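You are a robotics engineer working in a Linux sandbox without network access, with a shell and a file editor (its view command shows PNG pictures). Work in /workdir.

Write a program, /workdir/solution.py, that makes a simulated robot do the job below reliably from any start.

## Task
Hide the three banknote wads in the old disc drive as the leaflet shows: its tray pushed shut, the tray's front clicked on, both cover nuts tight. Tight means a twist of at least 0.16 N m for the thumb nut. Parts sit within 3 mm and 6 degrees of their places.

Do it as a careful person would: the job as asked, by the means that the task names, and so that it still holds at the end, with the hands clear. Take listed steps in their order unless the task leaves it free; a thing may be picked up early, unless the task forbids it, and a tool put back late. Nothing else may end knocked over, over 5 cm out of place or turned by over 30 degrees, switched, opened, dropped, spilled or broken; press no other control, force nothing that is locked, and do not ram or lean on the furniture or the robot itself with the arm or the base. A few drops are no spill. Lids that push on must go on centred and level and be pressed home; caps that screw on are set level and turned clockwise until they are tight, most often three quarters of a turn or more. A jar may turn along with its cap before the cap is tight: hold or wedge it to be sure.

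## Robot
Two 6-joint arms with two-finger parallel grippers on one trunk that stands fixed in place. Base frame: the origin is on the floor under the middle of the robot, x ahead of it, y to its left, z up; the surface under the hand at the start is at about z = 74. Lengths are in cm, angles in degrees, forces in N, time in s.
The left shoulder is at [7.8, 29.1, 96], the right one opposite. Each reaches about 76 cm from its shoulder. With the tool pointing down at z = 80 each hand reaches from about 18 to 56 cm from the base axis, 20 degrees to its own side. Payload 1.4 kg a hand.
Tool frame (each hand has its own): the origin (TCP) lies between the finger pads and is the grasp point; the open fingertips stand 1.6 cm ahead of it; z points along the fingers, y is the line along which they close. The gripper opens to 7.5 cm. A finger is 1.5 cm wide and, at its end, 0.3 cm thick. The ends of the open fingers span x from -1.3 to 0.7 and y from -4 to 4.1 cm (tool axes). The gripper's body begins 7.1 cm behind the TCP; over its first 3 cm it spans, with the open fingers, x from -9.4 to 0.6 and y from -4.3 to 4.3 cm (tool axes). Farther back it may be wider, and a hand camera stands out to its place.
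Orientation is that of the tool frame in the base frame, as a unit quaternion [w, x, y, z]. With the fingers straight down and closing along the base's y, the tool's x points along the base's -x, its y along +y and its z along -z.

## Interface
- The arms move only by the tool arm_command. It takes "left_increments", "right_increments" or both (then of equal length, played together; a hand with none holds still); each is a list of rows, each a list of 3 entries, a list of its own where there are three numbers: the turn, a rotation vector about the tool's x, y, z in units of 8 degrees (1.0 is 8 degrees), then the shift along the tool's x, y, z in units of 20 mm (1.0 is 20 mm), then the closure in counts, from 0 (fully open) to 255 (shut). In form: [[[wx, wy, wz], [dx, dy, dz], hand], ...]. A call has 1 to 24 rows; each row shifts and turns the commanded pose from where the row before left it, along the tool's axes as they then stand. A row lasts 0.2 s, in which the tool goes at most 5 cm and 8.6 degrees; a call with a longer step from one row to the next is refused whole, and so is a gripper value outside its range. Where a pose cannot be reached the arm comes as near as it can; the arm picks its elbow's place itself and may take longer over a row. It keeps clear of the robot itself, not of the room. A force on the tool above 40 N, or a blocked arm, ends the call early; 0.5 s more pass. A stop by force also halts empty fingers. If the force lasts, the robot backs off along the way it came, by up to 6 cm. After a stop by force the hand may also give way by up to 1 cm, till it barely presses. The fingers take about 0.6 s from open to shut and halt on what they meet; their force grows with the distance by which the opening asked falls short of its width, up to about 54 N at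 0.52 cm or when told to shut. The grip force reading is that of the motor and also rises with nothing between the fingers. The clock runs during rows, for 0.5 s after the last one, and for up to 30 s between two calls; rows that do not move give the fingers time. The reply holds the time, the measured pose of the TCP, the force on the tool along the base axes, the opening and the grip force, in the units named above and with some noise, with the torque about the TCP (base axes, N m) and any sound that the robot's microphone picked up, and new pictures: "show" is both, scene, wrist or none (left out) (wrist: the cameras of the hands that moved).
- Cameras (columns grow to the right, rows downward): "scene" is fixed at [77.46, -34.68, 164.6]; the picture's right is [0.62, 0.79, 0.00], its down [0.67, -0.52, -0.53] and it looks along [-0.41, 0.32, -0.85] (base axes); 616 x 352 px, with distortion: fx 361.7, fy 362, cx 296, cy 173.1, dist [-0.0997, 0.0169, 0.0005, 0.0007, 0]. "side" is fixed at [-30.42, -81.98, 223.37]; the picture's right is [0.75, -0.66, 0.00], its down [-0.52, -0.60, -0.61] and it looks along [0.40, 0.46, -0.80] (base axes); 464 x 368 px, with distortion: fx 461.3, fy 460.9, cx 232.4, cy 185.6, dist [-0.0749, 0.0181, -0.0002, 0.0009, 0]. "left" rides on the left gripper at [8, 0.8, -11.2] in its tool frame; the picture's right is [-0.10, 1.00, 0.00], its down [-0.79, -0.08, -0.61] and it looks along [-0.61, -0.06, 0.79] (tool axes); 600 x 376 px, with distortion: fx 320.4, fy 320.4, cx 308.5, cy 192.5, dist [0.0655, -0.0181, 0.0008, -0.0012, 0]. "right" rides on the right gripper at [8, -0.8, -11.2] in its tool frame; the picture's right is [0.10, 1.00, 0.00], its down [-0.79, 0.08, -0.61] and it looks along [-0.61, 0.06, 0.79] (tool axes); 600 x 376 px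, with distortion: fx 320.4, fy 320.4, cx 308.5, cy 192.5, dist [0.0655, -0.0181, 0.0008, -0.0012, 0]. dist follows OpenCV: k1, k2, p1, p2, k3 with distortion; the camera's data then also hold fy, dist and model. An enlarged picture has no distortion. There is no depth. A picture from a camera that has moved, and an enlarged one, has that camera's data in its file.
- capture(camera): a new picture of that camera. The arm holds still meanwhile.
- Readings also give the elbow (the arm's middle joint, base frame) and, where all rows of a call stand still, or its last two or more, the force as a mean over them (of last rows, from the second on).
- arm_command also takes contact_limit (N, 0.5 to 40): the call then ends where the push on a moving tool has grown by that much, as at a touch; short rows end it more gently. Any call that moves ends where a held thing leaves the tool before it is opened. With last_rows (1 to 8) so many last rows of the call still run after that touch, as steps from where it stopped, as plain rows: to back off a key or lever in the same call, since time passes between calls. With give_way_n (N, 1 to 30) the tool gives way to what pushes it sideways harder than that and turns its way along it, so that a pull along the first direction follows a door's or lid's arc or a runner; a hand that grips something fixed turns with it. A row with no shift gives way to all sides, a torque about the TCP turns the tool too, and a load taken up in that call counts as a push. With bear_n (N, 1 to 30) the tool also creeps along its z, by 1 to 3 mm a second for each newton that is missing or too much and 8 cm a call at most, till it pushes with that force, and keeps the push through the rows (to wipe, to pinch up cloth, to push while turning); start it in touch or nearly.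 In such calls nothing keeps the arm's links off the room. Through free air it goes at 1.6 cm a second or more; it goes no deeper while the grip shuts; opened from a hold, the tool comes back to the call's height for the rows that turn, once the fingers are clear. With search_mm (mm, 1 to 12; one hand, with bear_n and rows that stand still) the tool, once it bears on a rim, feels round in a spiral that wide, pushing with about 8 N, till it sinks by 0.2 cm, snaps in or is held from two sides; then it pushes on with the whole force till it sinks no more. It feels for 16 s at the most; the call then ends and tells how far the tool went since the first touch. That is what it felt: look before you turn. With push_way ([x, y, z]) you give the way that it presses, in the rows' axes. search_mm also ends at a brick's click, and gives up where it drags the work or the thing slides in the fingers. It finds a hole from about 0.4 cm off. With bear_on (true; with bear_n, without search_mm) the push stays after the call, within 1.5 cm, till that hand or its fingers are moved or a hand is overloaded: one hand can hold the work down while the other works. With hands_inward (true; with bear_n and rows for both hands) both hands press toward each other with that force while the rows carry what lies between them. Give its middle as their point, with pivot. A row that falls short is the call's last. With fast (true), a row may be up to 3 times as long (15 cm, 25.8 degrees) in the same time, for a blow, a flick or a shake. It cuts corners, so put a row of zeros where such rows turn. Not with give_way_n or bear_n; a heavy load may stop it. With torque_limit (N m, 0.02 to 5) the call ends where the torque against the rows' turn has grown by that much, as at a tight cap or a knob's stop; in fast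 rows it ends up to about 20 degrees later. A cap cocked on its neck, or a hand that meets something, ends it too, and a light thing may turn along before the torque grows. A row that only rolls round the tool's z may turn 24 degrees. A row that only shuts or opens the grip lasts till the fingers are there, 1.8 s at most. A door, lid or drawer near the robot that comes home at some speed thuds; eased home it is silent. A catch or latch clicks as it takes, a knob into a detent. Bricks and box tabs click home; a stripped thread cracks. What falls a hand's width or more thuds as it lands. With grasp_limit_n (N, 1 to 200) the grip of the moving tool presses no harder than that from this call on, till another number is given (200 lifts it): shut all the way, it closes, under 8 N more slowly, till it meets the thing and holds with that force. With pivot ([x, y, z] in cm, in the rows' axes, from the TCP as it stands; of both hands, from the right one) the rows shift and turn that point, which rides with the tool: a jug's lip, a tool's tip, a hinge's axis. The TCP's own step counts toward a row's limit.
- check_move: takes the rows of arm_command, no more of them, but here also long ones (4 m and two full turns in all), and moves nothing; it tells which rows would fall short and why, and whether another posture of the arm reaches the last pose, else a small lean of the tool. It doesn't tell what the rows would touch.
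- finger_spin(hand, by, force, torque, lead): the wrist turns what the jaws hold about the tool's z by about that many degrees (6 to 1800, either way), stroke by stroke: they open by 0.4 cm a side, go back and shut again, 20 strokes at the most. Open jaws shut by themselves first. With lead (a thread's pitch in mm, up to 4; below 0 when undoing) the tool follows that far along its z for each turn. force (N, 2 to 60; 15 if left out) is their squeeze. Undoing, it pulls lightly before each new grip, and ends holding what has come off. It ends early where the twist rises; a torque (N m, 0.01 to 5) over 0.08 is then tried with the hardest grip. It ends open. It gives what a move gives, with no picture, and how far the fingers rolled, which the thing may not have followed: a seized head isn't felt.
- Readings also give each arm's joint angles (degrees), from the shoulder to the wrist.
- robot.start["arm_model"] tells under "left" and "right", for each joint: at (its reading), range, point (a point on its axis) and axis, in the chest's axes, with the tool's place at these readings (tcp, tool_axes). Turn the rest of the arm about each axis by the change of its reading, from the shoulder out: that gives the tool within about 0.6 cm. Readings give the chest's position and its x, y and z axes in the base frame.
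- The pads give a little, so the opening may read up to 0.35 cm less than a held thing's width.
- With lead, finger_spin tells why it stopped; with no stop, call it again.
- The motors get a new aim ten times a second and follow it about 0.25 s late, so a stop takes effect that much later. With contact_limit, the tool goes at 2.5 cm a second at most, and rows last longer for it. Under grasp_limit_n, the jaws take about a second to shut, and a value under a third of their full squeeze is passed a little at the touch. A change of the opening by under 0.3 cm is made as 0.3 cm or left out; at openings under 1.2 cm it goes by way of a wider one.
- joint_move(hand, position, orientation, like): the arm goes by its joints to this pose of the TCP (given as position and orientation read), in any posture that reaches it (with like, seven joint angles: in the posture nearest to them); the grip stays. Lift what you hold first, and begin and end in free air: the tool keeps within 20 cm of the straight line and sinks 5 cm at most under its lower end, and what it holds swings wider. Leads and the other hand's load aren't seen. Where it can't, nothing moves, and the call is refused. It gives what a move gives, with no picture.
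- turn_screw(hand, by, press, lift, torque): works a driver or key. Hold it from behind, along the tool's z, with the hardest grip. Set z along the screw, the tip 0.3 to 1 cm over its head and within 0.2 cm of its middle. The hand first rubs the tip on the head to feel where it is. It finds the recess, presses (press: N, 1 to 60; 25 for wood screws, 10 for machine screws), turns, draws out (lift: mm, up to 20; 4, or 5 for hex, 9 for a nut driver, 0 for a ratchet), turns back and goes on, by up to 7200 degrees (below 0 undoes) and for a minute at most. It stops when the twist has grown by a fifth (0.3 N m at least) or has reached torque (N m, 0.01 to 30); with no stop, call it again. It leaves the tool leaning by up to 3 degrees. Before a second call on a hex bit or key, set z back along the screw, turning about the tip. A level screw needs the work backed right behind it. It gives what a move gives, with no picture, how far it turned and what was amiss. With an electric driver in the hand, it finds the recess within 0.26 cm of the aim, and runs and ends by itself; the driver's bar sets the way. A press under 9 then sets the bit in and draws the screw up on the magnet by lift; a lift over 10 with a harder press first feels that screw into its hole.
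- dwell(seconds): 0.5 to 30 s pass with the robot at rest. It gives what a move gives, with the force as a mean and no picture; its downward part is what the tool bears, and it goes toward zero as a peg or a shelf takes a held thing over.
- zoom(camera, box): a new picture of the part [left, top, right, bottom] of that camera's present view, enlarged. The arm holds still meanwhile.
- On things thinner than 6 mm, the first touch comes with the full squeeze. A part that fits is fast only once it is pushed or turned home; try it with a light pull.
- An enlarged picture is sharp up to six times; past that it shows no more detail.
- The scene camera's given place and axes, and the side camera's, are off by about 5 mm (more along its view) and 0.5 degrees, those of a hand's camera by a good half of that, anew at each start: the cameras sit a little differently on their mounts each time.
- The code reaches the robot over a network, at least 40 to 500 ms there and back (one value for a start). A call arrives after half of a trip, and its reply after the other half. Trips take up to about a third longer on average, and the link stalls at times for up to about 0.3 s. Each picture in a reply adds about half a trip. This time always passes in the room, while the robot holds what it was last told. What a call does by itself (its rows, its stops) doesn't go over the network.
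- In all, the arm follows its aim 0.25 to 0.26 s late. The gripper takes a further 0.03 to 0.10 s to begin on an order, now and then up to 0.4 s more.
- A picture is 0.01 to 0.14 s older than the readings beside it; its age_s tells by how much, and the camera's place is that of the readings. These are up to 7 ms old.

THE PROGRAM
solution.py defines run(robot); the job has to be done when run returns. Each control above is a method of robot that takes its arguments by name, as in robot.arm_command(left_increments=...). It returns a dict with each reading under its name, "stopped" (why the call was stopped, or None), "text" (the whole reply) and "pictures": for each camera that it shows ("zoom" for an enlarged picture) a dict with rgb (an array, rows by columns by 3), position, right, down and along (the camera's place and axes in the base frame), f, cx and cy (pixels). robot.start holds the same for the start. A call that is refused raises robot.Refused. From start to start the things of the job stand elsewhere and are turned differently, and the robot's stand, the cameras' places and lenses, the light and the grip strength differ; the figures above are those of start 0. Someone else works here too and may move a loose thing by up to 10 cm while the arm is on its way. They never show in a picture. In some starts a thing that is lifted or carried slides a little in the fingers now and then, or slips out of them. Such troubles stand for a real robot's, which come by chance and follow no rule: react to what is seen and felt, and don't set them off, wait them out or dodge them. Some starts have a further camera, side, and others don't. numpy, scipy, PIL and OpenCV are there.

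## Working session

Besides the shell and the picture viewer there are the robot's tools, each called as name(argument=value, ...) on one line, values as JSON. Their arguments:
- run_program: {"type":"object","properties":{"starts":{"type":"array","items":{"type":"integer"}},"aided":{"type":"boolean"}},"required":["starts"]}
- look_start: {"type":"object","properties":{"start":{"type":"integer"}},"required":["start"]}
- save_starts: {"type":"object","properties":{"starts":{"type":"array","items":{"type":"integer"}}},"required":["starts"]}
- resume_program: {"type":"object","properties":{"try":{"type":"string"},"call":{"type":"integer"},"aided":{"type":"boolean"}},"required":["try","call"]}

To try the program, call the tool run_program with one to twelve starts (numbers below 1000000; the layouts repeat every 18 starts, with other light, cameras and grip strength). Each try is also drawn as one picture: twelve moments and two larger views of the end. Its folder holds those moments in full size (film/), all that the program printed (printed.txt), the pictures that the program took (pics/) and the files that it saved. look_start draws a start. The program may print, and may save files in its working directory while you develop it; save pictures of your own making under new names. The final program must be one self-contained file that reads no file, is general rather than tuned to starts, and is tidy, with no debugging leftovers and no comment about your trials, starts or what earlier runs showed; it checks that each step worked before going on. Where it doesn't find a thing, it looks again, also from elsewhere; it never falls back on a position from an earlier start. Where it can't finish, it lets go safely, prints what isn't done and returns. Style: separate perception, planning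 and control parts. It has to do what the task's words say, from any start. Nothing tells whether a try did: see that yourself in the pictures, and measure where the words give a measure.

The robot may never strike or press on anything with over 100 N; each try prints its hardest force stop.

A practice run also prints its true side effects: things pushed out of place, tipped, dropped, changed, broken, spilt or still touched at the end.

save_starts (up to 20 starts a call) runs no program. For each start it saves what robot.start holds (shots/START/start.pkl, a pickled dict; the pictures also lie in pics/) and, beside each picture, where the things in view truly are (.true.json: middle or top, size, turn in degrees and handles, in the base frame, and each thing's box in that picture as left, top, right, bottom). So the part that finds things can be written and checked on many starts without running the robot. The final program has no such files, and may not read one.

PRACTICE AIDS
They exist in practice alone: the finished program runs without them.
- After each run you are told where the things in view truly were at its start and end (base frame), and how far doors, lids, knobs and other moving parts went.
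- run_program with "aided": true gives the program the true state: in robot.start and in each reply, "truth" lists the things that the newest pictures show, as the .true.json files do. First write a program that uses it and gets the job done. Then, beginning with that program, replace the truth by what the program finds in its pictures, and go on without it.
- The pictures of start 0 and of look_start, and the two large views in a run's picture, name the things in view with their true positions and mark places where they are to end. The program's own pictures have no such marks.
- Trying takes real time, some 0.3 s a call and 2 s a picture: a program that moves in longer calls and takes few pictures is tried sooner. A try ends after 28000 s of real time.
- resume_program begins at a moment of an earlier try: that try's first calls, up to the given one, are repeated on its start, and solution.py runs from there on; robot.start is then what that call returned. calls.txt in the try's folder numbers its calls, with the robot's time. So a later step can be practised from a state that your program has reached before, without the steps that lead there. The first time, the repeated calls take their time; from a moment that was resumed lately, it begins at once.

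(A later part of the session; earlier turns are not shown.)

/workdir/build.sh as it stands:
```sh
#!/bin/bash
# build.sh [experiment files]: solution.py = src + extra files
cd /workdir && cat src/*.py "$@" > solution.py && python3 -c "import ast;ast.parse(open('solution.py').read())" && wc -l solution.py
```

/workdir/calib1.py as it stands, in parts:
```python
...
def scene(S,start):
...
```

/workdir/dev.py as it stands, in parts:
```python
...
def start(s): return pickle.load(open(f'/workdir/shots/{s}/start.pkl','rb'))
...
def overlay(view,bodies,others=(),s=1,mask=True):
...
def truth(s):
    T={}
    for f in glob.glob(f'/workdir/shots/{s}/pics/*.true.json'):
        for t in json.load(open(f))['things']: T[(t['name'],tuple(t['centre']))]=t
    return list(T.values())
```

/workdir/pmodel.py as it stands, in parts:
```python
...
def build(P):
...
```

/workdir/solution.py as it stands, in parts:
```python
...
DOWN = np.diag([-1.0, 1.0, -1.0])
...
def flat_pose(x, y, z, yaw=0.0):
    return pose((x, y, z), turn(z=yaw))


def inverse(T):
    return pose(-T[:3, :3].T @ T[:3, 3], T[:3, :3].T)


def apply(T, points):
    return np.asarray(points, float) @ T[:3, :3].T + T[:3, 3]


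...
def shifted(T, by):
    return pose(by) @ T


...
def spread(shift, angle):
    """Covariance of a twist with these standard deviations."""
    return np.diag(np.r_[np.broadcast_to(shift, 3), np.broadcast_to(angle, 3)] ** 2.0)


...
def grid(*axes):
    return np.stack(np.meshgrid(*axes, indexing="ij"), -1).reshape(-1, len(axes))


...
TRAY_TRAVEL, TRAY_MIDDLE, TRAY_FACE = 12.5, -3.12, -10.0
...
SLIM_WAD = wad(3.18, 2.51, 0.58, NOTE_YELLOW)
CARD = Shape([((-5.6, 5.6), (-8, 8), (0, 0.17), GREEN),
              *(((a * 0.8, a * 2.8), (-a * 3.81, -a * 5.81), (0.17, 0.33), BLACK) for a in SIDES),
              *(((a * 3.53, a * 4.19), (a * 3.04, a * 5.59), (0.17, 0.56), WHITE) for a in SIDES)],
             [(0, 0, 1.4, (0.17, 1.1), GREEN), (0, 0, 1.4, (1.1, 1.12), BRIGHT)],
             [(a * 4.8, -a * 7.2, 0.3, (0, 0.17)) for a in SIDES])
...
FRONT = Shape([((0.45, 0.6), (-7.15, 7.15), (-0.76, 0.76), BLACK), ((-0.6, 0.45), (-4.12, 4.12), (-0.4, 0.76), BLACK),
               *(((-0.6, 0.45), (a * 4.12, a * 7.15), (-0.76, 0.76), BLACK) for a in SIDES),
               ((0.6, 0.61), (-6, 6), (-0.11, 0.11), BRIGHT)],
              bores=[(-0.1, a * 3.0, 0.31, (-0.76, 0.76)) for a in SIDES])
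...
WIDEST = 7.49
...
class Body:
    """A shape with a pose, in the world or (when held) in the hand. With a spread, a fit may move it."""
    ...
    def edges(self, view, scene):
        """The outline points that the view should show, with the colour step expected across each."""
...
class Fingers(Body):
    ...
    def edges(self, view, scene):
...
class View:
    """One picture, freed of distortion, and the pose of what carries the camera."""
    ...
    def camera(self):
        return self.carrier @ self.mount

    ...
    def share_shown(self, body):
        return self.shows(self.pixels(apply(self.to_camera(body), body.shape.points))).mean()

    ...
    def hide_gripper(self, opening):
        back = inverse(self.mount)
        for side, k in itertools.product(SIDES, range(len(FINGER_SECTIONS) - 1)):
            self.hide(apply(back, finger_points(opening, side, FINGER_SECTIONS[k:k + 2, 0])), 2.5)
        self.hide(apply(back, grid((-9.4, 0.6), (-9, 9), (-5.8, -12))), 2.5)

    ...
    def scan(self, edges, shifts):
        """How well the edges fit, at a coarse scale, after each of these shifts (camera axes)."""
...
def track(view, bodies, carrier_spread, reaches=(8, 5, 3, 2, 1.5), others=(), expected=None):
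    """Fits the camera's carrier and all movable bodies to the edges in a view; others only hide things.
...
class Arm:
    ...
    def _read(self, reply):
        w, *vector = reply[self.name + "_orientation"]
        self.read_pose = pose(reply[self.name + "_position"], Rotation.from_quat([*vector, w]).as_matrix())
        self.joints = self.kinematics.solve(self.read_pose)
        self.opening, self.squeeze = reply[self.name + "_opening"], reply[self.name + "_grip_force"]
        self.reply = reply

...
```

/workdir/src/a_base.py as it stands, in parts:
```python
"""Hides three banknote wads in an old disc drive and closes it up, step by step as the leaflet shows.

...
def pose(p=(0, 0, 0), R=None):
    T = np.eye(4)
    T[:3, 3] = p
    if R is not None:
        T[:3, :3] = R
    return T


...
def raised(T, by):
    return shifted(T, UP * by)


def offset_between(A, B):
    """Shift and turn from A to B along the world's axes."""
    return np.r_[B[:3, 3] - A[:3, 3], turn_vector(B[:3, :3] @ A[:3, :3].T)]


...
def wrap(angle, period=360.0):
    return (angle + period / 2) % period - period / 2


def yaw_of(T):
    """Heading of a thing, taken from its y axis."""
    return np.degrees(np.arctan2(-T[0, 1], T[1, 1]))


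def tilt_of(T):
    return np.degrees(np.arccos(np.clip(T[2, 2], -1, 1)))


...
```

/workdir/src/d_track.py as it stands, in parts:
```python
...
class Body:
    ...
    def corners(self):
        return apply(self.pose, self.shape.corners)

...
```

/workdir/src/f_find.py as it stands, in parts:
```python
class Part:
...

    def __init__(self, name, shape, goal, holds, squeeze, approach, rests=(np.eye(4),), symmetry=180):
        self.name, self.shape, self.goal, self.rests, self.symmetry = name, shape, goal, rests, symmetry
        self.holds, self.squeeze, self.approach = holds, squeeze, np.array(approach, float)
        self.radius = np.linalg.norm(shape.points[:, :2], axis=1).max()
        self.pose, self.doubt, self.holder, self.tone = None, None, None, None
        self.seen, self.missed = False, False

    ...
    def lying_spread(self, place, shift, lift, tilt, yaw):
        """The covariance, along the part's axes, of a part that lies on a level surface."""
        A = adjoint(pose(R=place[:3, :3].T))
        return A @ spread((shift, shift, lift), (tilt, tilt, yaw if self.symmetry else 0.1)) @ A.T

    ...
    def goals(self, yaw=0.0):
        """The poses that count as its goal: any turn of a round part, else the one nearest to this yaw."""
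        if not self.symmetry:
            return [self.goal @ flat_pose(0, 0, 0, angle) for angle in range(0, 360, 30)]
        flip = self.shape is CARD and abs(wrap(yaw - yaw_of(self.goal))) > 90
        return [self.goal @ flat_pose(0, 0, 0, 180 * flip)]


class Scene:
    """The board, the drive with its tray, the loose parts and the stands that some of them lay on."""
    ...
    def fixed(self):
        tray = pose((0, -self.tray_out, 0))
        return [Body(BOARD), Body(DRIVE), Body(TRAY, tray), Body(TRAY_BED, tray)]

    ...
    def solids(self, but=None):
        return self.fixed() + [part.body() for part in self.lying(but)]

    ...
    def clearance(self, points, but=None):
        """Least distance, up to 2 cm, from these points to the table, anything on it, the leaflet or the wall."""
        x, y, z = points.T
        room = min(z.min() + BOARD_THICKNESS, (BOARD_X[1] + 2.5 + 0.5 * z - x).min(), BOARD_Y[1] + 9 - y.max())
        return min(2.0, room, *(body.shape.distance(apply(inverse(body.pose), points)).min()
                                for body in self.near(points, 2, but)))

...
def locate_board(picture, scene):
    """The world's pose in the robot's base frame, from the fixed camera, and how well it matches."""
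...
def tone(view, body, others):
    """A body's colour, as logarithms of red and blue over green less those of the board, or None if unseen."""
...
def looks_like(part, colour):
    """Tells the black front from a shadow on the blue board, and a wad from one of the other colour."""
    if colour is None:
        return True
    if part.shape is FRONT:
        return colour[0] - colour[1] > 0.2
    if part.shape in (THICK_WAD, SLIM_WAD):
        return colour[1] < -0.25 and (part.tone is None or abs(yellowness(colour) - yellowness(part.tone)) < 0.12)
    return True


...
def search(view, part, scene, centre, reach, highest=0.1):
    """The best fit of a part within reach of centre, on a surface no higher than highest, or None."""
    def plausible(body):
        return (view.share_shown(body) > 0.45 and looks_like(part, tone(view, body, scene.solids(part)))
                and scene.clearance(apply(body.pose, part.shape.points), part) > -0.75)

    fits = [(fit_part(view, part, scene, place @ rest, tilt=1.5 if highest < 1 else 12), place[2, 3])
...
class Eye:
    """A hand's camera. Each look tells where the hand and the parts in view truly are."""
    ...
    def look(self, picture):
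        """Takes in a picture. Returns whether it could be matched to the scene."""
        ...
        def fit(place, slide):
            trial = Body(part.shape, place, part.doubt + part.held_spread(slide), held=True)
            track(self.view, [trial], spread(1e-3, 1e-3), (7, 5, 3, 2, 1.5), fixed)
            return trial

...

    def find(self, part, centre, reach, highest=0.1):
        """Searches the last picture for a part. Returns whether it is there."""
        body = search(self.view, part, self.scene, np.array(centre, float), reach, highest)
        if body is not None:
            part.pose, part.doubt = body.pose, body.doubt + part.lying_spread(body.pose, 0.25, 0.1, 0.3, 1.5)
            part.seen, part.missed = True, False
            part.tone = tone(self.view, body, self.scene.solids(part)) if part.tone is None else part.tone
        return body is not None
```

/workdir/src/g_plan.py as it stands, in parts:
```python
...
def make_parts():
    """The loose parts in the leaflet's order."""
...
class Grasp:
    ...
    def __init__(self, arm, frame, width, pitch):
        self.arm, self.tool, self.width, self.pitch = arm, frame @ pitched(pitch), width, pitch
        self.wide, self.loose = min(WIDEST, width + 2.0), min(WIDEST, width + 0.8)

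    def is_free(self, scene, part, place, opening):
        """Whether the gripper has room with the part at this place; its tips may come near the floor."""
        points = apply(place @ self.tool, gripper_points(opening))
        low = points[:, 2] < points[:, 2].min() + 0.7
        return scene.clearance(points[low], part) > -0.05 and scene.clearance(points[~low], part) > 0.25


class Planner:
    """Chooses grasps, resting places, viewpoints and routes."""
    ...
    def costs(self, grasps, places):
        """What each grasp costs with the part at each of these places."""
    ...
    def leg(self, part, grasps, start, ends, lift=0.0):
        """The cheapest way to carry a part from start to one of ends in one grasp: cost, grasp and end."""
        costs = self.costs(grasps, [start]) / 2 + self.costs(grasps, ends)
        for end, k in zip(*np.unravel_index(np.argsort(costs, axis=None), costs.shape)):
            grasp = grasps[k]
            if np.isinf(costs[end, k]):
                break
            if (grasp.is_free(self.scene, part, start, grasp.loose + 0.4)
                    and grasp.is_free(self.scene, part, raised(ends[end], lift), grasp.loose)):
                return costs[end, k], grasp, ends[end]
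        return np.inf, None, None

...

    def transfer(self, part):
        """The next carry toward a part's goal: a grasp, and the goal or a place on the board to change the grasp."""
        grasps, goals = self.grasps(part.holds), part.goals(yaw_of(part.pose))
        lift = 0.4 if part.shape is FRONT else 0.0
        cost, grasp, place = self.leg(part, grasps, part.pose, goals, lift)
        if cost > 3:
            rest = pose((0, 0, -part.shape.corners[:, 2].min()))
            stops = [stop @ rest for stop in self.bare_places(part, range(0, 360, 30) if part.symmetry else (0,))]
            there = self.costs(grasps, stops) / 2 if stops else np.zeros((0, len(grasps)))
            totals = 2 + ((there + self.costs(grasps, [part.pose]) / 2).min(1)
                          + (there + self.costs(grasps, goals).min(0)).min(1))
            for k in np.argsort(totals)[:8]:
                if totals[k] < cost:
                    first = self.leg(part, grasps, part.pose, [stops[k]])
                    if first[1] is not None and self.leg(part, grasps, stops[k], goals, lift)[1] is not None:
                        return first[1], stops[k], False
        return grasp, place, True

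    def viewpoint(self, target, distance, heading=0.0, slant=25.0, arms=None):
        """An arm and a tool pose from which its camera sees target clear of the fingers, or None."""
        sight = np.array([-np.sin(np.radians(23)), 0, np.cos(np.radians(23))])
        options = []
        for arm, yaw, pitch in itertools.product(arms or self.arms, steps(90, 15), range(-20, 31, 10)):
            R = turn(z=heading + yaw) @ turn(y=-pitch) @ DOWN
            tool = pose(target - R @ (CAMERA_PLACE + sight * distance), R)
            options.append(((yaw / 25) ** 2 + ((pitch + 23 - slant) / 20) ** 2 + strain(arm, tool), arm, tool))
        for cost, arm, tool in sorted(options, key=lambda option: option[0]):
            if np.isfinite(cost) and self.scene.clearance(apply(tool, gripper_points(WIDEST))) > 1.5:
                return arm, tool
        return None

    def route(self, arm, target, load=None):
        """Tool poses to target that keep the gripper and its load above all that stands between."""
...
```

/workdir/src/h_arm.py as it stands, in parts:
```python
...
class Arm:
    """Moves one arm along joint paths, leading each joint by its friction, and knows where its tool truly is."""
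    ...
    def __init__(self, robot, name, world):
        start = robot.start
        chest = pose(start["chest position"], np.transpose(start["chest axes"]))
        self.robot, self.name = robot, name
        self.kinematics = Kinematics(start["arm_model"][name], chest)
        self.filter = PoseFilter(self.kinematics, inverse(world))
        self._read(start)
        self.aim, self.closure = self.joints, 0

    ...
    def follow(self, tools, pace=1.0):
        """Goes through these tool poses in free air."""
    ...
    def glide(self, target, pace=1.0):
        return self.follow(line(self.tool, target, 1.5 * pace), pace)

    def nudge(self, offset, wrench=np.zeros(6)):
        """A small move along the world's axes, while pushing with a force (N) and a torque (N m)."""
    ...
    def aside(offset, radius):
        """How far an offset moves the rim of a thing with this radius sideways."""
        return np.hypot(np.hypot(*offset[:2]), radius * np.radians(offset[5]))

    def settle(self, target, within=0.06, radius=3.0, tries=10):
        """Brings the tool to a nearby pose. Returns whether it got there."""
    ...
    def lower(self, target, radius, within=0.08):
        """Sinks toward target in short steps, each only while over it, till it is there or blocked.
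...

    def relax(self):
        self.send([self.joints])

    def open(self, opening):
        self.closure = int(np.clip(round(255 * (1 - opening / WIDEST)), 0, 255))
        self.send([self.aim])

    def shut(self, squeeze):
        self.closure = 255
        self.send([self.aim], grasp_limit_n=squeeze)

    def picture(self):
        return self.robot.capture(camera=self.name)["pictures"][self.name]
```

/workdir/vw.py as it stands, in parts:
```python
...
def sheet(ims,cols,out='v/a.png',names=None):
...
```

```bash
cd /workdir && cat > t_find.py <<'EOF'
from dev import *
class R: pass
for s in map(int,sys.argv[1:]):
    st=start(s);T=truth(s);O=np.r_[[x for x in T if x['name']=='old disc drive'][0]['centre'][:2],74.8]
    t=time.time();S=Scene(make_parts());r=R();r.start=st
    W,m=locate_board(st['pictures']['scene'],S)
    arms=[Arm(r,h,W) for h in ('left','right')];E=[Eye(a,S,st['pictures'][a.name]) for a in arms]
    ok=[e.look(st['pictures'][e.arm.name]) for e in E];o=[f'{m:.2f} '+' '.join('%.2f'%e.match for e in E)]
    for i in (5,2,0,1,3,4,6,7):
        p=S.parts[i]
        for e in E:
            if e.find(p,(-3.5,-3),(20,42)):break
        else: o.append(p.name+' NONE');continue
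        k=min(T,key=lambda x:np.linalg.norm(np.array(x['centre'][:2])-O[:2]-p.pose[:2,3]));d=p.pose[:3,3]-np.r_[np.array(k['centre'][:2])-O[:2],0]
        n=p.name.split()[-1]
        x=f"{n}{'' if n in k['name'] and np.hypot(*d[:2])<1 else ' WRONG '+str(p.pose[:3,3].round())} {np.hypot(*d[:2]):.1f} z{d[2]:.1f}"
        if n!='nut':x+=f" y{wrap(yaw_of(p.pose)-k.get('yaw',0)-90):.0f}"
        if n=='front':x+=f" t{tilt_of(p.pose):.0f}/{k['tilt']} {p.tone}"
        if n=='wad':x+=f" {k['name'][0]}{p.tone}"
        o.append(x)
    print(s,round(time.time()-t),' | '.join(o),flush=True)
EOF
export OMP_NUM_THREADS=1; (python3 t_find.py 0 1 2 3 4 5 6 7 8 > v/f1.txt 2>&1 & python3 t_find.py 9 10 11 12 13 14 15 16 17 > v/f2.txt 2>&1; wait); cat v/f1.txt v/f2.txt
```

```text
Traceback (most recent call last):
  File "/workdir/t_find.py", line 18, in <module>
    if n=='front':x+=f" t{tilt_of(p.pose):.0f}/{k['tilt']} {p.tone}"
                                                ~^^^^^^^^
KeyError: 'tilt'
9 15 0.69 0.77 0.74 | cover 0.1 z0.0 y-0 | card 0.2 z0.6 y179 | wad 0.1 z-0.0 y-0 g[ 0.1  -0.55] | wad 0.1 z-0.0 y0 g[ 0.09 -0.56] | wad 0.3 z0.5 y1 s[ 0.21 -0.46] | front 0.2 z0.9 y-90 t0/0 [ 0.12 -0.24] | nut 0.0 z0.0 | nut 0.0 z-0.0
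10 21 0.66 0.72 0.75 | cover 0.0 z0.0 y0 | circuit card NONE | wad 0.1 z-0.0 y1 g[ 0.05 -0.56] | wad 0.1 z-0.0 y0 g[ 0.02 -0.56] | wad 0.4 z0.4 y1 s[ 0.29 -0.34] | front 0.2 z0.6 y-91 t90/90 [ 0.16 -0.22] | nut 0.0 z-0.0 | nut 0.2 z0.1
11 16 0.64 0.75 0.76 | cover 0.1 z-0.1 y0 | card 0.1 z0.6 y-0 | wad 0.1 z0.1 y0 g[ 0.11 -0.55] | wad 0.1 z-0.0 y0 g[ 0.09 -0.6 ] | wad 0.4 z0.3 y1 s[ 0.24 -0.5 ] | front 0.2 z0.9 y-90 t1/0 [ 0.14 -0.22] | nut 0.0 z-0.0 | nut 0.0 z-0.0
12 16 0.68 0.75 0.79 | cover 0.1 z-0.0 y-0 | card 0.2 z0.5 y-0 | wad 0.1 z-0.1 y-0 g[ 0.1  -0.54] | wad 0.1 z-0.0 y0 g[ 0.12 -0.51] | wad 0.4 z0.5 y0 s[ 0.22 -0.49] | front 0.2 z0.9 y-90 t179/0 [ 0.12 -0.25] | nut 0.1 z0.0 | thumb nut NONE
13 14 0.66 0.76 0.75 | cover 0.1 z0.0 y0 | card 0.2 z0.6 y0 | wad 0.1 z-0.1 y-0 g[ 0.07 -0.55] | wad 0.1 z-0.0 y0 g[ 0.06 -0.62] | slim wad NONE | front 0.2 z0.8 y-90 t180/0 [ 0.12 -0.3 ] | nut 0.0 z0.0 | nut 0.0 z0.0
14 17 0.65 0.70 0.69 | cover 0.1 z0.1 y0 | card 0.2 z0.6 y180 | wad 0.1 z-0.1 y1 g[ 0.09 -0.53] | wad 0.1 z-0.0 y-0 g[ 0.05 -0.61] | wad 0.7 z0.5 y90 s[ 0.2  -0.56] | tray front NONE | nut 0.0 z-0.0 | nut 0.1 z-0.0
15 15 0.64 0.75 0.76 | cover 0.2 z0.0 y0 | card 0.3 z0.5 y179 | wad 0.1 z0.0 y0 g[ 0.11 -0.52] | wad 0.1 z0.1 y0 g[ 0.09 -0.54] | wad 0.3 z0.5 y1 s[ 0.25 -0.46] | front 0.2 z0.6 y-90 t90/0 [ 0.11 -0.3 ] | nut 0.0 z-0.0 | nut 0.1 z-0.0
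16 16 0.65 0.60 0.71 | cover 0.1 z0.0 y0 | card 0.1 z0.6 y1 | wad 0.1 z-0.0 y0 g[ 0.07 -0.61] | wad 0.3 z0.0 y1 g[ 0.09 -0.57] | wad 0.3 z0.5 y1 s[ 0.24 -0.28] | front 0.1 z0.6 y-90 t90/0 [ 0.1  -0.19] | nut 0.1 z0.0 | nut 0.2 z0.1
17 16 0.64 0.69 0.72 | cover 0.1 z0.0 y0 | circuit card NONE | wad 0.1 z0.1 y0 g[ 0.1  -0.57] | wad 0.1 z-0.0 y0 g[ 0.08 -0.61] | wad 0.4 z0.5 y1 s[ 0.31 -0.3 ] | front 0.2 z0.8 y-90 t180/0 [ 0.12 -0.22] | nut 0.1 z-0.0 | nut 0.1 z-0.0
```

```bash
cd /workdir && sed -i "s/k\['tilt'\]/k.get('tilt')/" t_find.py && export OMP_NUM_THREADS=1; (python3 t_find.py 0 1 2 3 4 5 6 7 8 18 19 20 21 22 > v/f1.txt 2>&1 & python3 t_find.py 23 24 25 26 27 28 29 30 31 32 33 34 35 > v/f2.txt 2>&1; wait); cat v/f1.txt v/f2.txt | sed 's/cover 0.[0-2] z-*0.[01] y-*[01] /C/; s/nut 0.[0-2] z-*0.[01]/N/g'
```

```text
0 16 0.58 0.73 0.73 | C| card 0.1 z0.6 y-1 | wad 0.2 z-0.2 y0 g[ 0.1  -0.53] | wad 0.1 z-0.0 y-0 g[ 0.1  -0.56] | wad WRONG [-16.  22.   0.] 3.7 z0.5 y-0 g[ 0.03 -0.59] | front WRONG [  2. -25.   1.] 9.1 z0.7 y-177 t0/None None | N | N
1 15 0.59 0.74 0.84 | C| card 0.2 z0.5 y0 | wad 0.1 z-0.0 y-0 g[ 0.1  -0.55] | wad 0.1 z-0.0 y-0 g[ 0.13 -0.55] | wad WRONG [-12.  33.   0.] 2.8 z0.5 y-90 g[ 0.09 -0.35] | front WRONG [ 1. 10.  1.] 9.9 z0.6 y90 t90/0 [ 0.01 -0.23] | N | thumb nut NONE
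2 15 0.60 0.75 0.70 | C| card 0.3 z0.6 y1 | wad 0.1 z0.0 y-0 g[ 0.06 -0.58] | wad 0.1 z-0.0 y-0 g[ 0.1 -0.6] | wad 0.4 z0.5 y1 s[ 0.21 -0.48] | front 0.2 z0.8 y-90 t180/0 [ 0.11 -0.25] | N | N
3 18 0.58 0.64 0.75 | C| card 0.2 z0.6 y-0 | wad 0.1 z-0.0 y-0 g[ 0.1  -0.55] | wad 0.2 z-0.1 y0 g[ 0.11 -0.55] | wad 0.3 z0.5 y0 s[ 0.22 -0.47] | front WRONG [ 0. 10.  1.] 9.9 z0.6 y91 t90/0 [ 0.1  -0.25] | N | N
4 15 0.54 0.79 0.79 | C| card 0.3 z0.5 y1 | wad 0.1 z-0.0 y0 g[ 0.06 -0.62] | wad 0.1 z-0.0 y-0 g[ 0.06 -0.58] | wad 0.3 z0.5 y-0 s[ 0.22 -0.52] | front 0.1 z0.6 y90 t90/0 [ 0.12 -0.29] | N | N
5 16 0.69 0.67 0.68 | C| card 0.3 z0.5 y0 | wad 0.2 z0.0 y0 g[ 0.03 -0.62] | wad 0.1 z-0.0 y-1 g[ 0.05 -0.68] | wad 0.4 z0.4 y1 s[ 0.23 -0.43] | front 0.1 z0.6 y-90 t90/0 [ 0.07 -0.17] | N | N
6 19 0.63 0.71 0.74 | C| card 0.2 z0.5 y0 | wad 0.2 z-0.2 y-0 g[ 0.11 -0.55] | wad 0.1 z-0.0 y0 g[ 0.12 -0.54] | wad 0.3 z0.4 y0 s[ 0.24 -0.45] | front 0.1 z0.7 y86 t90/90 [ 0.1  -0.34] | N | N
7 15 0.65 0.74 0.73 | C| card 0.2 z0.6 y-0 | wad 0.1 z-0.0 y-0 g[ 0.09 -0.53] | wad 0.1 z-0.0 y-0 g[ 0.11 -0.52] | wad WRONG [-12.  33.   0.] 2.7 z0.5 y-90 g[ 0.08 -0.35] | front WRONG [  8. -18.   1.] 8.1 z0.7 y-90 t0/None None | N | N
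8 16 0.63 0.68 0.74 | C| card 0.2 z0.6 y-0 | wad 0.1 z-0.0 y0 g[ 0.1  -0.57] | wad 0.1 z-0.1 y0 g[ 0.1  -0.58] | wad 0.3 z0.5 y1 s[ 0.2  -0.47] | front 0.2 z0.9 y-90 t1/0 [ 0.14 -0.26] | N | N
18 16 0.66 0.71 0.73 | C| card 0.2 z0.6 y-1 | wad 0.2 z-0.2 y0 g[ 0.12 -0.54] | wad 0.1 z-0.0 y-0 g[ 0.11 -0.57] | wad WRONG [-16.  22.   0.] 3.7 z0.5 y-0 g[ 0.02 -0.6 ] | front WRONG [  8. -17.   1.] 8.0 z0.7 y-90 t0/None None | N | N
19 19 0.58 0.71 0.74 | C| card 0.2 z0.6 y-0 | wad 0.2 z-0.1 y-0 g[ 0.14 -0.51] | wad WRONG [-12.  31.  -0.] 1.1 z-0.0 y-90 g[ 0.07 -0.47] | slim wad NONE | front WRONG [  8. -16.   1.] 7.6 z0.7 y-90 t0/None None | N | thumb nut NONE
20 15 0.63 0.64 0.66 | C| card 0.2 z0.6 y0 | wad 0.1 z0.1 y0 g[ 0.1  -0.55] | wad 0.2 z-0.1 y-0 g[ 0.11 -0.55] | wad 0.3 z0.5 y0 s[ 0.21 -0.44] | front 0.2 z0.9 y-90 t0/0 [ 0.12 -0.25] | N | N
21 15 0.59 0.71 0.68 | C| card 0.2 z0.6 y180 | wad 0.1 z-0.1 y0 g[ 0.08 -0.53] | wad 0.2 z-0.1 y0 g[ 0.1  -0.55] | wad 0.4 z0.4 y1 s[ 0.22 -0.46] | front 0.5 z0.6 y-90 t90/0 [ 0.08 -0.31] | N | N
22 15 0.56 0.70 0.70 | C| card 0.2 z0.6 y0 | wad 0.1 z-0.1 y-0 g[ 0.09 -0.55] | wad 0.1 z-0.1 y0 g[ 0.08 -0.57] | wad 0.6 z0.4 y1 s[ 0.2  -0.43] | front 0.1 z0.6 y90 t90/0 [ 0.09 -0.32] | N | N
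23 17 0.67 0.71 0.72 | C| card 0.2 z0.5 y1 | wad 0.1 z-0.1 y-0 g[ 0.1  -0.57] | wad 0.1 z-0.1 y0 g[ 0.11 -0.57] | wad 0.5 z0.4 y0 s[ 0.19 -0.41] | front 0.2 z0.8 y-90 t0/0 [ 0.13 -0.21] | N | N
24 17 0.63 0.72 0.73 | C| card 0.2 z0.7 y-1 | wad 0.2 z-0.2 y-0 g[ 0.1  -0.56] | wad 0.1 z0.1 y0 g[ 0.11 -0.55] | wad 0.3 z0.4 y0 s[ 0.25 -0.48] | front WRONG [ 0. 11.  1.] 11.0 z0.7 y90 t0/0 [-0.01 -0.23] | N | N
25 19 0.69 0.62 0.69 | C| card 0.2 z0.5 y0 | wad 0.1 z-0.0 y0 g[ 0.1  -0.51] | wad 0.1 z-0.0 y0 g[ 0.09 -0.5 ] | slim wad NONE | tray front NONE | N | thumb nut NONE
26 15 0.68 0.73 0.70 | C| card 0.2 z0.6 y0 | wad 0.1 z-0.1 y0 g[ 0.07 -0.59] | wad 0.1 z-0.1 y0 g[ 0.07 -0.61] | wad 0.3 z0.5 y0 s[ 0.21 -0.43] | front 0.2 z0.9 y-90 t180/0 [ 0.12 -0.26] | N | N
27 18 0.55 0.69 0.70 | C| card 0.2 z0.6 y0 | wad 0.1 z0.0 y-0 g[ 0.1  -0.55] | wad 0.1 z-0.0 y0 g[ 0.12 -0.54] | wad 0.4 z0.5 y1 s[ 0.23 -0.49] | front 0.2 z0.9 y-90 t0/0 [ 0.13 -0.24] | N | N
28 17 0.59 0.71 0.75 | C| card 0.3 z0.5 y-0 | wad 0.1 z-0.0 y0 g[ 0.05 -0.55] | wad 0.1 z-0.0 y1 g[ 0.07 -0.64] | wad 0.4 z0.5 y1 s[ 0.21 -0.48] | front 0.2 z0.7 y-91 t90/90 [ 0.1  -0.23] | N | N
29 18 0.60 0.74 0.77 | C| card 0.2 z0.6 y-1 | wad 0.2 z-0.2 y-0 g[ 0.08 -0.58] | wad 0.1 z0.0 y0 g[ 0.1  -0.55] | wad 0.3 z0.4 y1 s[ 0.18 -0.46] | front 0.2 z0.9 y-90 t1/0 [ 0.12 -0.23] | N | N
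30 18 0.61 0.70 0.73 | C| card 0.2 z0.5 y-0 | wad 0.1 z0.0 y-0 g[ 0.08 -0.56] | wad 0.2 z-0.1 y-1 g[ 0.11 -0.54] | wad WRONG [-10. -34.   1.] 1.4 z0.5 y90 s[ 0.22 -0.47] | front 0.1 z0.8 y90 t0/0 [ 0.11 -0.25] | N | N
31 16 0.61 0.74 0.76 | C| card 0.3 z0.5 y0 | wad 0.1 z0.0 y-0 g[ 0.11 -0.53] | wad 0.1 z0.0 y-0 g[ 0.08 -0.59] | wad 0.3 z0.5 y0 s[ 0.19 -0.4 ] | front 0.1 z0.6 y90 t90/0 [ 0.1  -0.28] | N | N
32 15 0.57 0.71 0.74 | C| card 0.3 z0.6 y-180 | wad 0.1 z-0.1 y1 g[ 0.08 -0.58] | wad 0.1 z-0.0 y0 g[ 0.06 -0.62] | wad 0.4 z0.5 y1 s[ 0.23 -0.46] | front 0.2 z0.7 y-90 t90/90 [ 0.1  -0.35] | N | N
33 14 0.64 0.74 0.70 | C| card 0.1 z0.6 y180 | wad 0.1 z0.2 y0 g[ 0.12 -0.53] | wad 0.1 z0.0 y0 g[ 0.09 -0.54] | wad 0.3 z0.5 y0 s[ 0.23 -0.43] | front 0.2 z0.6 y-90 t90/0 [ 0.11 -0.29] | N | N
34 16 0.59 0.69 0.70 | C| circuit card NONE | wad 0.1 z-0.0 y0 g[ 0.1  -0.48] | wad 0.1 z-0.0 y0 g[ 0.09 -0.54] | wad 0.3 z0.5 y0 s[ 0.27 -0.29] | front 0.2 z0.9 y-90 t180/0 [ 0.11 -0.17] | N | N
35 16 0.64 0.62 0.71 | C| circuit card NONE | wad 0.1 z-0.1 y0 g[ 0.1  -0.54] | wad 0.1 z-0.0 y-0 g[ 0.11 -0.54] | wad 0.3 z0.5 y0 s[ 0.25 -0.31] | front 0.2 z0.8 y-90 t180/0 [ 0.11 -0.21] | N | N
```

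```bash
cd /workdir && python3 - <<'EOF'
import re
p='src/g_plan.py';s=open(p).read()
s=s.replace("""        self.wide, self.loose = min(WIDEST, width + 2.0), min(WIDEST, width + 0.8)
""","""        self.wide, self.loose = min(WIDEST, width + 1.5), min(WIDEST, width + 0.8)
""")
s=s.replace("""            if (grasp.is_free(self.scene, part, start, grasp.loose + 0.4)""","""            if (grasp.is_free(self.scene, part, start, grasp.wide)""")
s=s.replace("""                if totals[k] < cost:
                    first = self.leg(part, grasps, part.pose, [stops[k]])
                    if first[1] is not None and self.leg(part, grasps, stops[k], goals, lift)[1] is not None:
                        return first[1], stops[k], False
""","""                if totals[k] < cost:
                    first, second = self.leg(part, grasps, part.pose, [stops[k]]), self.leg(part, grasps, stops[k], goals, lift)
                    if first[1] is not None and second[0] + 1 < cost:
                        return first[1], stops[k], False
""")
s=s.replace("""    def viewpoint(self""","""    def poke(self, places, headings):
        \"\"\"The best way to touch these places, one after the other, with shut fingers.\"\"\"
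        grasps = self.grasps([(flat_pose(0, 0, 0, heading), 0.0) for heading in headings])
        return grasps[self.costs(grasps, places).sum(0).argmin()]

    def viewpoint(self""")
open(p,'w').write(s)

p='src/f_find.py';s=open(p).read()
s=s.replace("""    if colour is None:
        return True
    if part.shape is FRONT:""","""    if colour is None:
        return False
    if part.shape is FRONT:""")
s=s.replace("""        return (view.share_shown(body) > 0.45 and looks_like(part, tone(view, body, scene.solids(part)))
                and scene.clearance(apply(body.pose, part.shape.points), part) > -0.75)
""","""        if view.share_shown(body) < (0.45 if part.radius > 8 else 0.8):
            return False
        return (looks_like(part, tone(view, body, scene.solids(part)))
                and scene.clearance(apply(body.pose, part.shape.points), part) > -0.45)
""")
s=s.replace("""    def find(self, part, centre, reach, highest=0.1):
        \"\"\"Searches the last picture for a part. Returns whether it is there.\"\"\"
        body = search(self.view, part, self.scene, np.array(centre, float), reach, highest)
        if body is not None:
            part.pose, part.doubt = body.pose, body.doubt + part.lying_spread(body.pose, 0.25, 0.1, 0.3, 1.5)
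            part.seen, part.missed = True, False
            part.tone = tone(self.view, body, self.scene.solids(part)) if part.tone is None else part.tone
        return body is not None
""","""
def find(views, part, scene, centre, reach, highest=0.1):
    \"\"\"Searches these views for a part and notes its best fit. Returns whether there is one.\"\"\"
    fits = [(search(view, part, scene, np.array(centre, float), reach, highest), view) for view in views]
    fits = [(body, view) for body, view in fits if body is not None]
    if fits:
        body, view = max(fits, key=lambda fit: fit[0].evidence)
        part.pose, part.doubt = body.pose, body.doubt + part.lying_spread(body.pose, 0.25, 0.1, 0.3, 1.5)
        part.seen, part.missed = True, False
        part.tone = tone(view, body, scene.solids(part)) if part.tone is None else part.tone
    return bool(fits)


def find_tray(view, scene):
    \"\"\"How far the tray stands out of the drive, and how well it matches there.\"\"\"
    board, drive, tray, bed = scene.fixed()
    shifts = np.outer(scene.tray_out - np.arange(0, TRAY_TRAVEL + 0.1, 0.1), (0, 1, 0))
    scores = view.scan([body.edges(view, [board, drive, tray, bed]) for body in (tray, bed)], shifts @ view.camera[:3, :3])
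    tray.pose = bed.pose = shifted(tray.pose, shifts[scores.argmax()])
    tray.spread = bed.spread = spread((0.03, 0.5, 0.03), 0.1)
    match = track(view, [tray, bed], spread(1e-3, 1e-3), others=[board, drive])
    return -np.average([tray.pose[1, 3], bed.pose[1, 3]], weights=[1 / tray.doubt[1, 1], 1 / bed.doubt[1, 1]]), match
""")
open(p,'w').write(s)

p='src/h_arm.py';s=open(p).read()
s=s.replace("""    def relax(self):""","""    def push(self, target, way, most, stride=0.5):
        \"\"\"Pushes toward target along a way, harder while nothing yields, up to most newtons.

        Returns the distance that is left.
        \"\"\"
        force, way = 0.0, np.array(way, float)
        for _ in range(80):
            offset = offset_between(self.tool, target)
            left = offset[:3] @ way
            if left < 0.03 or force > most:
                break
            step = min(left, stride)
            offset[:3] -= way * (left - step)
            self.nudge(offset, np.r_[way * force, 0, 0, 0])
            gone = left - offset_between(self.tool, target)[:3] @ way
            force = max(0.0, force + (1.0 + 0.12 * force) * np.clip(1 - gone / step, -1, 1))
        return left

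    def relax(self):""")
open(p,'w').write(s)
EOF
cat > src/i_job.py <<'EOF'


# ======================================================================================================================
# The job
# ======================================================================================================================

class Unfinished(Exception):
    """A step could not be done."""


class Job:
    PARKING = {"left": (26, 28, 100), "right": (26, -28, 100)}
    BOARD_MIDDLE, BOARD_REACH = (-3.5, -3), (20, 42)

    def __init__(self, robot):
        pictures = robot.start["pictures"]
        self.scene = Scene(make_parts())
        self.world, _ = locate_board(pictures["scene"], self.scene)
        self.arms = [Arm(robot, name, self.world) for name in self.PARKING]
        self.eyes = {arm: Eye(arm, self.scene, pictures[arm.name]) for arm in self.arms}
        self.planner = Planner(self.arms, self.scene)
        self.parked = set()
        for arm, eye in self.eyes.items():
            eye.look(pictures[arm.name])

    def steps(self):
        first, second, card, slim, front, cover, near_nut, far_nut = self.scene.parts
        return [("finding the parts", self.survey),
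                ("first thick wad into its pocket", lambda: self.seat(first)),
                ("second thick wad into its pocket", lambda: self.seat(second)),
                ("circuit card onto its posts", lambda: self.seat(card)),
                ("tray pushed shut", self.shut_tray),
                ("slim wad into the tray", lambda: self.seat(slim)),
                ("tray front clicked on", lambda: self.click_on(front)),
                ("cover on", lambda: self.seat(cover)),
                ("first nut tight", lambda: self.screw_on(near_nut)),
                ("second nut tight", lambda: self.screw_on(far_nut))]

    # Moving and looking

    def look(self, arm):
        return self.eyes[arm].look(arm.picture())

    def load(self, arm):
        return next((part for part in self.scene.parts if part.holder is arm), None)

    def park(self, arm):
        if arm not in self.parked:
            arm.follow(self.planner.route(arm, inverse(self.world) @ pose(self.PARKING[arm.name], DOWN)))
            self.parked.add(arm)

    def travel(self, arm, target, alone=True):
        """Takes an arm to a pose over the board, by default with the other one out of its way."""
        for other in self.arms:
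            if other is not arm and alone:
                self.park(other)
        self.parked.discard(arm)
        return arm.follow(self.planner.route(arm, target, self.load(arm)))

    def view_from(self, target, distance, heading=0.0, slant=25.0, arms=None):
        """Looks at a point with whichever hand suits. Returns the view, or None."""
        found = self.planner.viewpoint(np.array(target, float), distance, heading, slant, arms)
        if found is None:
            return None
        arm, tool = found
        self.travel(arm, tool, alone=arms is None)
        if arm.closure:
            arm.open(WIDEST)
        return self.eyes[arm].view if self.look(arm) else None

    def survey(self):
        first, second, card, slim, front, cover, *nuts = self.scene.parts
        views = [eye.view for eye in self.eyes.values()]
        for x in (-11, 3):
            views += [self.view_from((x, y, 0), 33, arms=[arm]) for arm, y in zip(self.arms, (20, -22))]
            for part in (cover, card, first, second, slim, front, *nuts):
                if part.pose is None:
                    find([view for view in views if view is not None], part, self.scene, self.BOARD_MIDDLE, self.BOARD_REACH)
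            if all(part.pose is not None for part in self.scene.parts):
                break
            views = []
        else:
            raise Unfinished("not all parts were found")
        self.scene.stands = [Body(part.shape, raised(part.pose, -part.shape.corners[:, 2].max())) for part in (card, slim)]
        for group in ((first, second), nuts):
            found = sorted(((part.pose, part.doubt, part.tone) for part in group), key=lambda f: f[0][1, 3])
            for part, (part.pose, part.doubt, part.tone) in zip(group, found):
                pass

    def spot(self, arm, part):
        """Looks for a lying part where it should be, and then round about. Returns whether it was seen."""
        if not self.look(arm):
            return False
        if not part.seen:
            part.missed = not find([self.eyes[arm].view], part, self.scene, part.pose[:2, 3], 12, part.pose[2, 3] + 0.5)
        return part.seen

    def recover(self, part):
        """Looks all over the board for a part that is not where it was."""
        spots = [part.pose[:2, 3], *grid((-12, 2), (0, 24, -26))]
        for spot in spots:
            view = self.view_from((*spot, 0), 30)
            if view is not None and find([view], part, self.scene, spot, (14, 21), 5):
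                return
        raise Unfinished(f"the {part.name} was lost from sight")

    # Picking and putting

    def pick(self, part, grasp):
        """Takes hold of a part. Returns whether the hand has it."""
        arm, planned = grasp.arm, part.body().corners()

        def still_there():
            return self.spot(arm, part) and abs(part.body().corners() - planned).max() < 1.5

        self.travel(arm, raised(part.pose @ grasp.tool, 6))
        arm.open(WIDEST)
        if not still_there():
            return False
        arm.glide(raised(part.pose @ grasp.tool, 1.8))
        if not still_there():
            return False
        arm.open(grasp.wide)
        arm.settle(raised(part.pose @ grasp.tool, 1.6), 0.15)
        arm.glide(raised(part.pose @ grasp.tool, 0.3), 0.5)
        if not still_there():
            arm.glide(raised(arm.tool, 3))
            return False
        arm.settle(part.pose @ grasp.tool, 0.09, 2.0)
        in_hand = inverse(arm.tool) @ part.pose
        arm.shut(part.squeeze)
        if abs(arm.opening + 0.15 - grasp.width) > 0.45:
            arm.open(grasp.wide)
            arm.glide(raised(arm.tool, 3))
            return False
        planned = inverse(grasp.tool)
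        part.pose = shifted(in_hand, (0, planned[1, 3] - in_hand[1, 3], 0))
        part.holder, part.doubt = arm, part.doubt + spread(0.04, 0.8)
        arm.glide(raised(arm.tool, 2.5), 0.5)
        self.look(arm)
        return True

    def release(self, part, opening):
        """Opens the fingers and draws them away upward."""
        arm = part.holder
        arm.relax()
        part.pose, part.holder, part.doubt = arm.tool @ part.pose, None, spread(0.15, 1.5)
        arm.open(opening)
        arm.glide(raised(arm.tool, 3), 0.5)

    def bring(self, part, place, approach):
        """Carries a held part to the last offset from a place and lines it up there."""
        arm = part.holder

        def tool(offset):
            return shifted(place, offset) @ inverse(part.pose)

        self.travel(arm, raised(tool(approach[0]), 1))
        for offset in approach:
            self.look(arm)
            arm.settle(tool(offset), 0.15, part.radius, 3)
        for _ in range(3):
            self.look(arm)
            if arm.aside(offset_between(arm.tool, tool(approach[-1])), part.radius) < 0.06:
                break
            arm.settle(tool(approach[-1]), 0.06, part.radius)

    def put(self, part, grasp, place, approach):
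        arm = part.holder
        for _ in range(3):
            self.bring(part, place, approach)
            if arm.lower(raised(place, -0.1) @ inverse(part.pose), part.radius) < 0.27:
                break
            arm.glide(raised(arm.tool, 0.8), 0.5)
            approach = approach[-1:]
        self.release(part, grasp.loose)
        self.spot(arm, part)

    @staticmethod
    def is_seated(part):
        goal = part.goals(yaw_of(part.pose))[0]
        return part.seen and abs(part.body().corners() - apply(goal, part.shape.corners)).max() < 0.28

    def carry(self, part):
        """Takes a part to its goal, with stops to change the grasp. Returns the last grasp, with the part in hand."""
        for _ in range(8):
            if part.missed:
                self.recover(part)
            grasp, place, final = self.planner.transfer(part)
            if grasp is None:
                raise Unfinished(f"no hand can bring the {part.name} to its place")
            if not self.pick(part, grasp):
                continue
            if final:
                return grasp, place
            self.travel(grasp.arm, raised(place, 2) @ inverse(part.pose))
            self.look(grasp.arm)
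            grasp.arm.glide(raised(place, 0.6) @ inverse(part.pose))
            grasp.arm.lower(raised(place, -0.1) @ inverse(part.pose), 0, 0.5)
            self.release(part, grasp.loose)
            self.spot(grasp.arm, part)
        raise Unfinished(f"the {part.name} could not be picked up")

    def seat(self, part):
        for _ in range(4):
            grasp, place = self.carry(part)
            self.put(part, grasp, place, part.approach)
            if self.is_seated(part):
                return
        raise Unfinished(f"the {part.name} does not sit in its place")

    # The tray and its front

    def shut_tray(self):
        for _ in range(3):
            start, end = (pose((0, y, 2.1)) for y in (-12.3 - self.scene.tray_out, -10.9))
            grasp = self.planner.poke([start, end], (0,))
            arm = grasp.arm
            self.travel(arm, raised(start, 5) @ grasp.tool)
            self.look(arm)
            arm.open(0)
            arm.glide(start @ grasp.tool)
            self.look(arm)
            left = arm.push(end @ grasp.tool, (0, 1, 0), 30)
            arm.relax()
            self.scene.tray_out = max(0.0, left - 0.4)
            arm.glide(shifted(arm.tool, (0, -1.5, 0)))
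            arm.glide(raised(arm.tool, 6))
            arm.open(WIDEST)
            self.look(arm)
            self.scene.tray_out, match = find_tray(self.eyes[arm].view, self.scene)
            if match > 0.45 and self.scene.tray_out < 0.2:
                return
        raise Unfinished("the tray does not stay shut")

    def click_on(self, front):
        raise Unfinished("todo")

    def screw_on(self, nut):
        raise Unfinished("todo")

    def clear_hands(self):
        for arm in self.arms:
            self.park(arm)


def run(robot):
    job = Job(robot)
    steps_left = job.steps()
    try:
        while steps_left:
            steps_left[0][1]()
            steps_left.pop(0)
    except (Unfinished, robot.Refused) as trouble:
        print(f"Stopped: {trouble}. Not done: " + "; ".join(name for name, _ in steps_left))
    job.clear_hands()
EOF
cat > exp/debug.py <<'EOF'


import pickle as _pickle, traceback as _tb, base64 as _b64, time as _time
np.set_printoptions(suppress=True, precision=2, linewidth=200)
LOG, _D = [], {'depth': 0, 'rec': None, 'job': None, 'base': 0, 'check': {}}
class _Recorder:
    def __init__(self, robot): self._r = robot; self.start = robot.start; self.Refused = robot.Refused; self.calls = []
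    def __getattr__(self, name):
        def call(**kw):
            r = getattr(self._r, name)(**kw); self.calls.append((name, kw, r))
            if r.get('stopped'): _say('STOPPED', r['stopped'])
            if 'sound' in r['text'].lower() or r.get('sound'): _say('SOUND', r.get('sound'), [l for l in r['text'].split('\n') if 'sound' in l.lower()])
            return r
        return call
def _n(): return _D['base'] + len(_D['rec'].calls)
def _say(*a): print('%4d' % _n(), '  ' * _D['depth'], *a)
def _fmt(x):
    if isinstance(x, Part): return x.name
    if isinstance(x, Arm): return x.name
    if isinstance(x, Grasp): return f'<{x.arm.name} p{x.pitch} h{yaw_of(x.tool):.0f} w{x.width}>'
    if isinstance(x, np.ndarray) and x.shape == (4, 4): return f'[{x[0,3]:.2f} {x[1,3]:.2f} {x[2,3]:.2f} y{yaw_of(x):.1f} t{tilt_of(x):.1f}]'
    if isinstance(x, (float, np.floating)): return f'{x:.2f}'
    if isinstance(x, (tuple, list)): return '(' + ' '.join(map(_fmt, x[:6])) + ')'
    if isinstance(x, np.ndarray): return str(x).replace('\n', '')
    if isinstance(x, (View, Scene)): return type(x).__name__
    return str(x)
def _trace(cls, name, before=True, extra=None):
    f = getattr(cls, name, None) if cls else globals().get(name)
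    if f is None: return
    def g(*a, **k):
        args = ' '.join(_fmt(x) for x in (a[1:] if cls else a)); n0 = _n()
        if before: _say(name, args)
        _D['depth'] += 1
        try: r = f(*a, **k)
        finally: _D['depth'] -= 1
        if not before or r is not None: _say(name, '' if before else args, '->', _fmt(r), f'({_n() - n0})', extra(*a) if extra else '')
        return r
    if cls: setattr(cls, name, g)
    else: globals()[name] = g
for _name in [k for k, v in vars(Job).items() if callable(v) and not isinstance(v, staticmethod) and k not in ('__init__', 'steps', 'look', 'load', 'travel', 'park', 'spot')]: _trace(Job, _name)
_off = lambda arm, T, *a: offset_between(arm.tool, T)
for _name in ('settle', 'lower', 'push'): _trace(Arm, _name, False, _off)
_trace(Arm, 'shut', False, lambda arm, *a: (arm.opening, arm.reply[arm.name + '_grip_force']))
_trace(Planner, 'transfer', False); _trace(None, 'find', False, lambda v, p, *a: (_fmt(p.pose), p.tone)); _trace(None, 'find_tray', False)
_look = Eye.look
_note = Eye._note
def _note2(self, part, body):
    _note(self, part, body)
    if body.seen: _D['notes'].append((self.scene.parts.index(part), body.pose, body.held, body.match, body.seen))
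Eye._note = _note2
def _look2(self, picture):
    _D['notes'] = []; before = self.arm.tool; ok = _look(self, picture); v = self.view
    txt = ' '.join(f"{self.scene.parts[i].name.split()[-1]}{'*' * h}:{m:.2f}/{s:.0f}" + (_fmt(v.carrier @ T if h else T) if h or self.scene.parts[i] is _D.get('part') else '') for i, T, h, m, s in _D['notes'])
    _say('look', self.arm.name, f'{self.match:.2f}' + '' if ok else 'FAILED %.2f' % self.match, offset_between(before, v.carrier), txt)
    LOG.append(dict(n=_n(), k=len(_D['rec'].calls) - 1, arm=self.arm.name, carrier=v.carrier, mount=self.mount, opening=self.arm.opening, notes=_D['notes'], tray=self.scene.tray_out, ok=ok, joints=self.arm.joints, aim=self.arm.aim))
    return ok
Eye.look = _look2
_pick = Job.pick
def _pick2(self, part, *a): _D['part'] = part; return _pick(self, part, *a)
Job.pick = _pick2
_send = Arm.send
def _send2(self, aims, *a, **k):
    r = _send(self, aims, *a, **k); _D.setdefault('path', []).append((_n(), self.name, self.tool, self.joints, self.aim, self.opening)); return r
Arm.send = _send2
def _state(job):
    return dict(n=_n(), start=_D['start'], world=job.world, parked=[a.name for a in job.parked], tray=job.scene.tray_out, stands=[b.pose for b in job.scene.stands],
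                arms=[dict(f=(a.filter.state, a.filter.doubt, a.filter.last), mount=job.eyes[a].mount, v={k: v for k, v in vars(a).items() if k not in ('robot', 'kinematics', 'filter', 'reply')}) for a in job.arms],
                parts=[{k: getattr(p, k) for k in ('pose', 'doubt', 'tone', 'seen', 'missed')} for p in job.scene.parts])
_init, _steps = Job.__init__, Job.steps
def _init2(self, robot):
    S = globals().get('RESUME')
    if S is None:
        _D['start'] = {k: v for k, v in dict(robot.start).items() if k not in ('pictures', 'text', 'truth')}
        return _init(self, robot)
    S = _pickle.loads(_b64.b64decode(S)); _D['base'] = S['n']; robot.start = _D['start'] = S['start']; _D['skip'] = S['step']
    self.scene = Scene(make_parts()); self.world = S['world']; self.scene.tray_out = S['tray']; self.robot = robot
    self.arms = [Arm(robot, n, self.world) for n in ('left', 'right')]; self.eyes = {}
    for a, s in zip(self.arms, S['arms']):
        a.filter.state, a.filter.doubt, a.filter.last = s['f']; vars(a).update(s['v'])
        e = self.eyes[a] = Eye.__new__(Eye); e.arm, e.scene, e.mount, e.view, e.match = a, self.scene, s['mount'], None, 0.0
    for p, s in zip(self.scene.parts, S['parts']): vars(p).update(s)
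    self.scene.stands = [Body(sh, T) for sh, T in zip((CARD, SLIM_WAD), S['stands'])]
    self.planner = Planner(self.arms, self.scene); self.parked = {a for a in self.arms if a.name in S['parked']}
def _steps2(self):
    def wrapped(k, name, f):
        def g():
            _D['check'][k] = dict(_state(self), step=k); print('=====', k, name, 'call', _n(), 'cpu %.0f' % _time.process_time()); f()
        return name, g
    return [wrapped(k, *s) for k, s in enumerate(_steps(self)) if _D.get('skip', 0) <= k <= globals().get('LAST', 99) and k not in globals().get('SKIP', ())]
Job.__init__, Job.steps = _init2, _steps2
_inner_run = run
def run(robot):
    rec = _D['rec'] = _Recorder(robot)
    try: _inner_run(rec)
    except Exception: print(_tb.format_exc())
    print('===== end', _n(), 'cpu %.0f' % _time.process_time())
    _pickle.dump(dict(start=dict(robot.start), calls=rec.calls, log=LOG, check=_D['check'], path=_D.get('path'), base=_D['base']), open('rec.pkl', 'wb'))
EOF
cat > mk.sh <<'EOF'
#!/bin/bash
# mk.sh [-r run_dir step] ['python text'] : debug build, optionally resuming at a step of an earlier run
cd /workdir; : > v/extra.py
if [ "$1" = -r ]; then python3 - $2 $3 <<'PY'
import pickle,sys,base64
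S=pickle.load(open(f'runs/{sys.argv[1]}/rec.pkl','rb'))['check'][int(sys.argv[2])]
open('v/extra.py','w').write('\nRESUME = %r\n'%base64.b64encode(pickle.dumps(S)));print('resume at call',S['n'])
PY
shift 3; fi
echo "$1" >> v/extra.py
./build.sh $EXP v/extra.py exp/debug.py
EOF
chmod +x mk.sh; cat > show.py <<'EOF'
# show.py run [call numbers of looks...] : overlay sheet v/a.png
from dev import *
import argparse
ap=argparse.ArgumentParser();ap.add_argument('run');ap.add_argument('n',nargs='*',type=int);ap.add_argument('-s',type=float,default=1);ap.add_argument('-c',type=int,default=3);ap.add_argument('-b',nargs=4,type=int);ap.add_argument('-p',action='store_true')
A=ap.parse_args()
R=pickle.load(open(f'runs/{A.run}/rec.pkl','rb'));ims=[];names=[];P=make_parts()
for L in R['log']:
    if L['n'] not in A.n: continue
    pic=(R['calls'][L['k']][2] if L['k']>=0 else R['start'])['pictures'][L['arm']]
    v=View(pic,L['carrier'],L['mount']);v.hide_gripper(L['opening']);S=Scene([]);S.tray_out=L['tray']
    im=overlay(v,[] if A.p else S.fixed()+[Body(P[i].shape,T,held=h) for i,T,h,m,s in L['notes']],s=A.s,mask=not A.p)
    if A.b: b=(np.array(A.b)*A.s).astype(int);im=im[b[1]:b[3],b[0]:b[2]]
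    ims.append(im);names.append(L['n'])
sheet(ims,min(A.c,len(ims)),names=names)
EOF
cat > fake.py <<'EOF'
# fake.py start : runs solution.py on an ideal kinematic robot with start pictures only, to catch exceptions early
EOF
./mk.sh 'LAST=2'
```

```text
1699 solution.py
```

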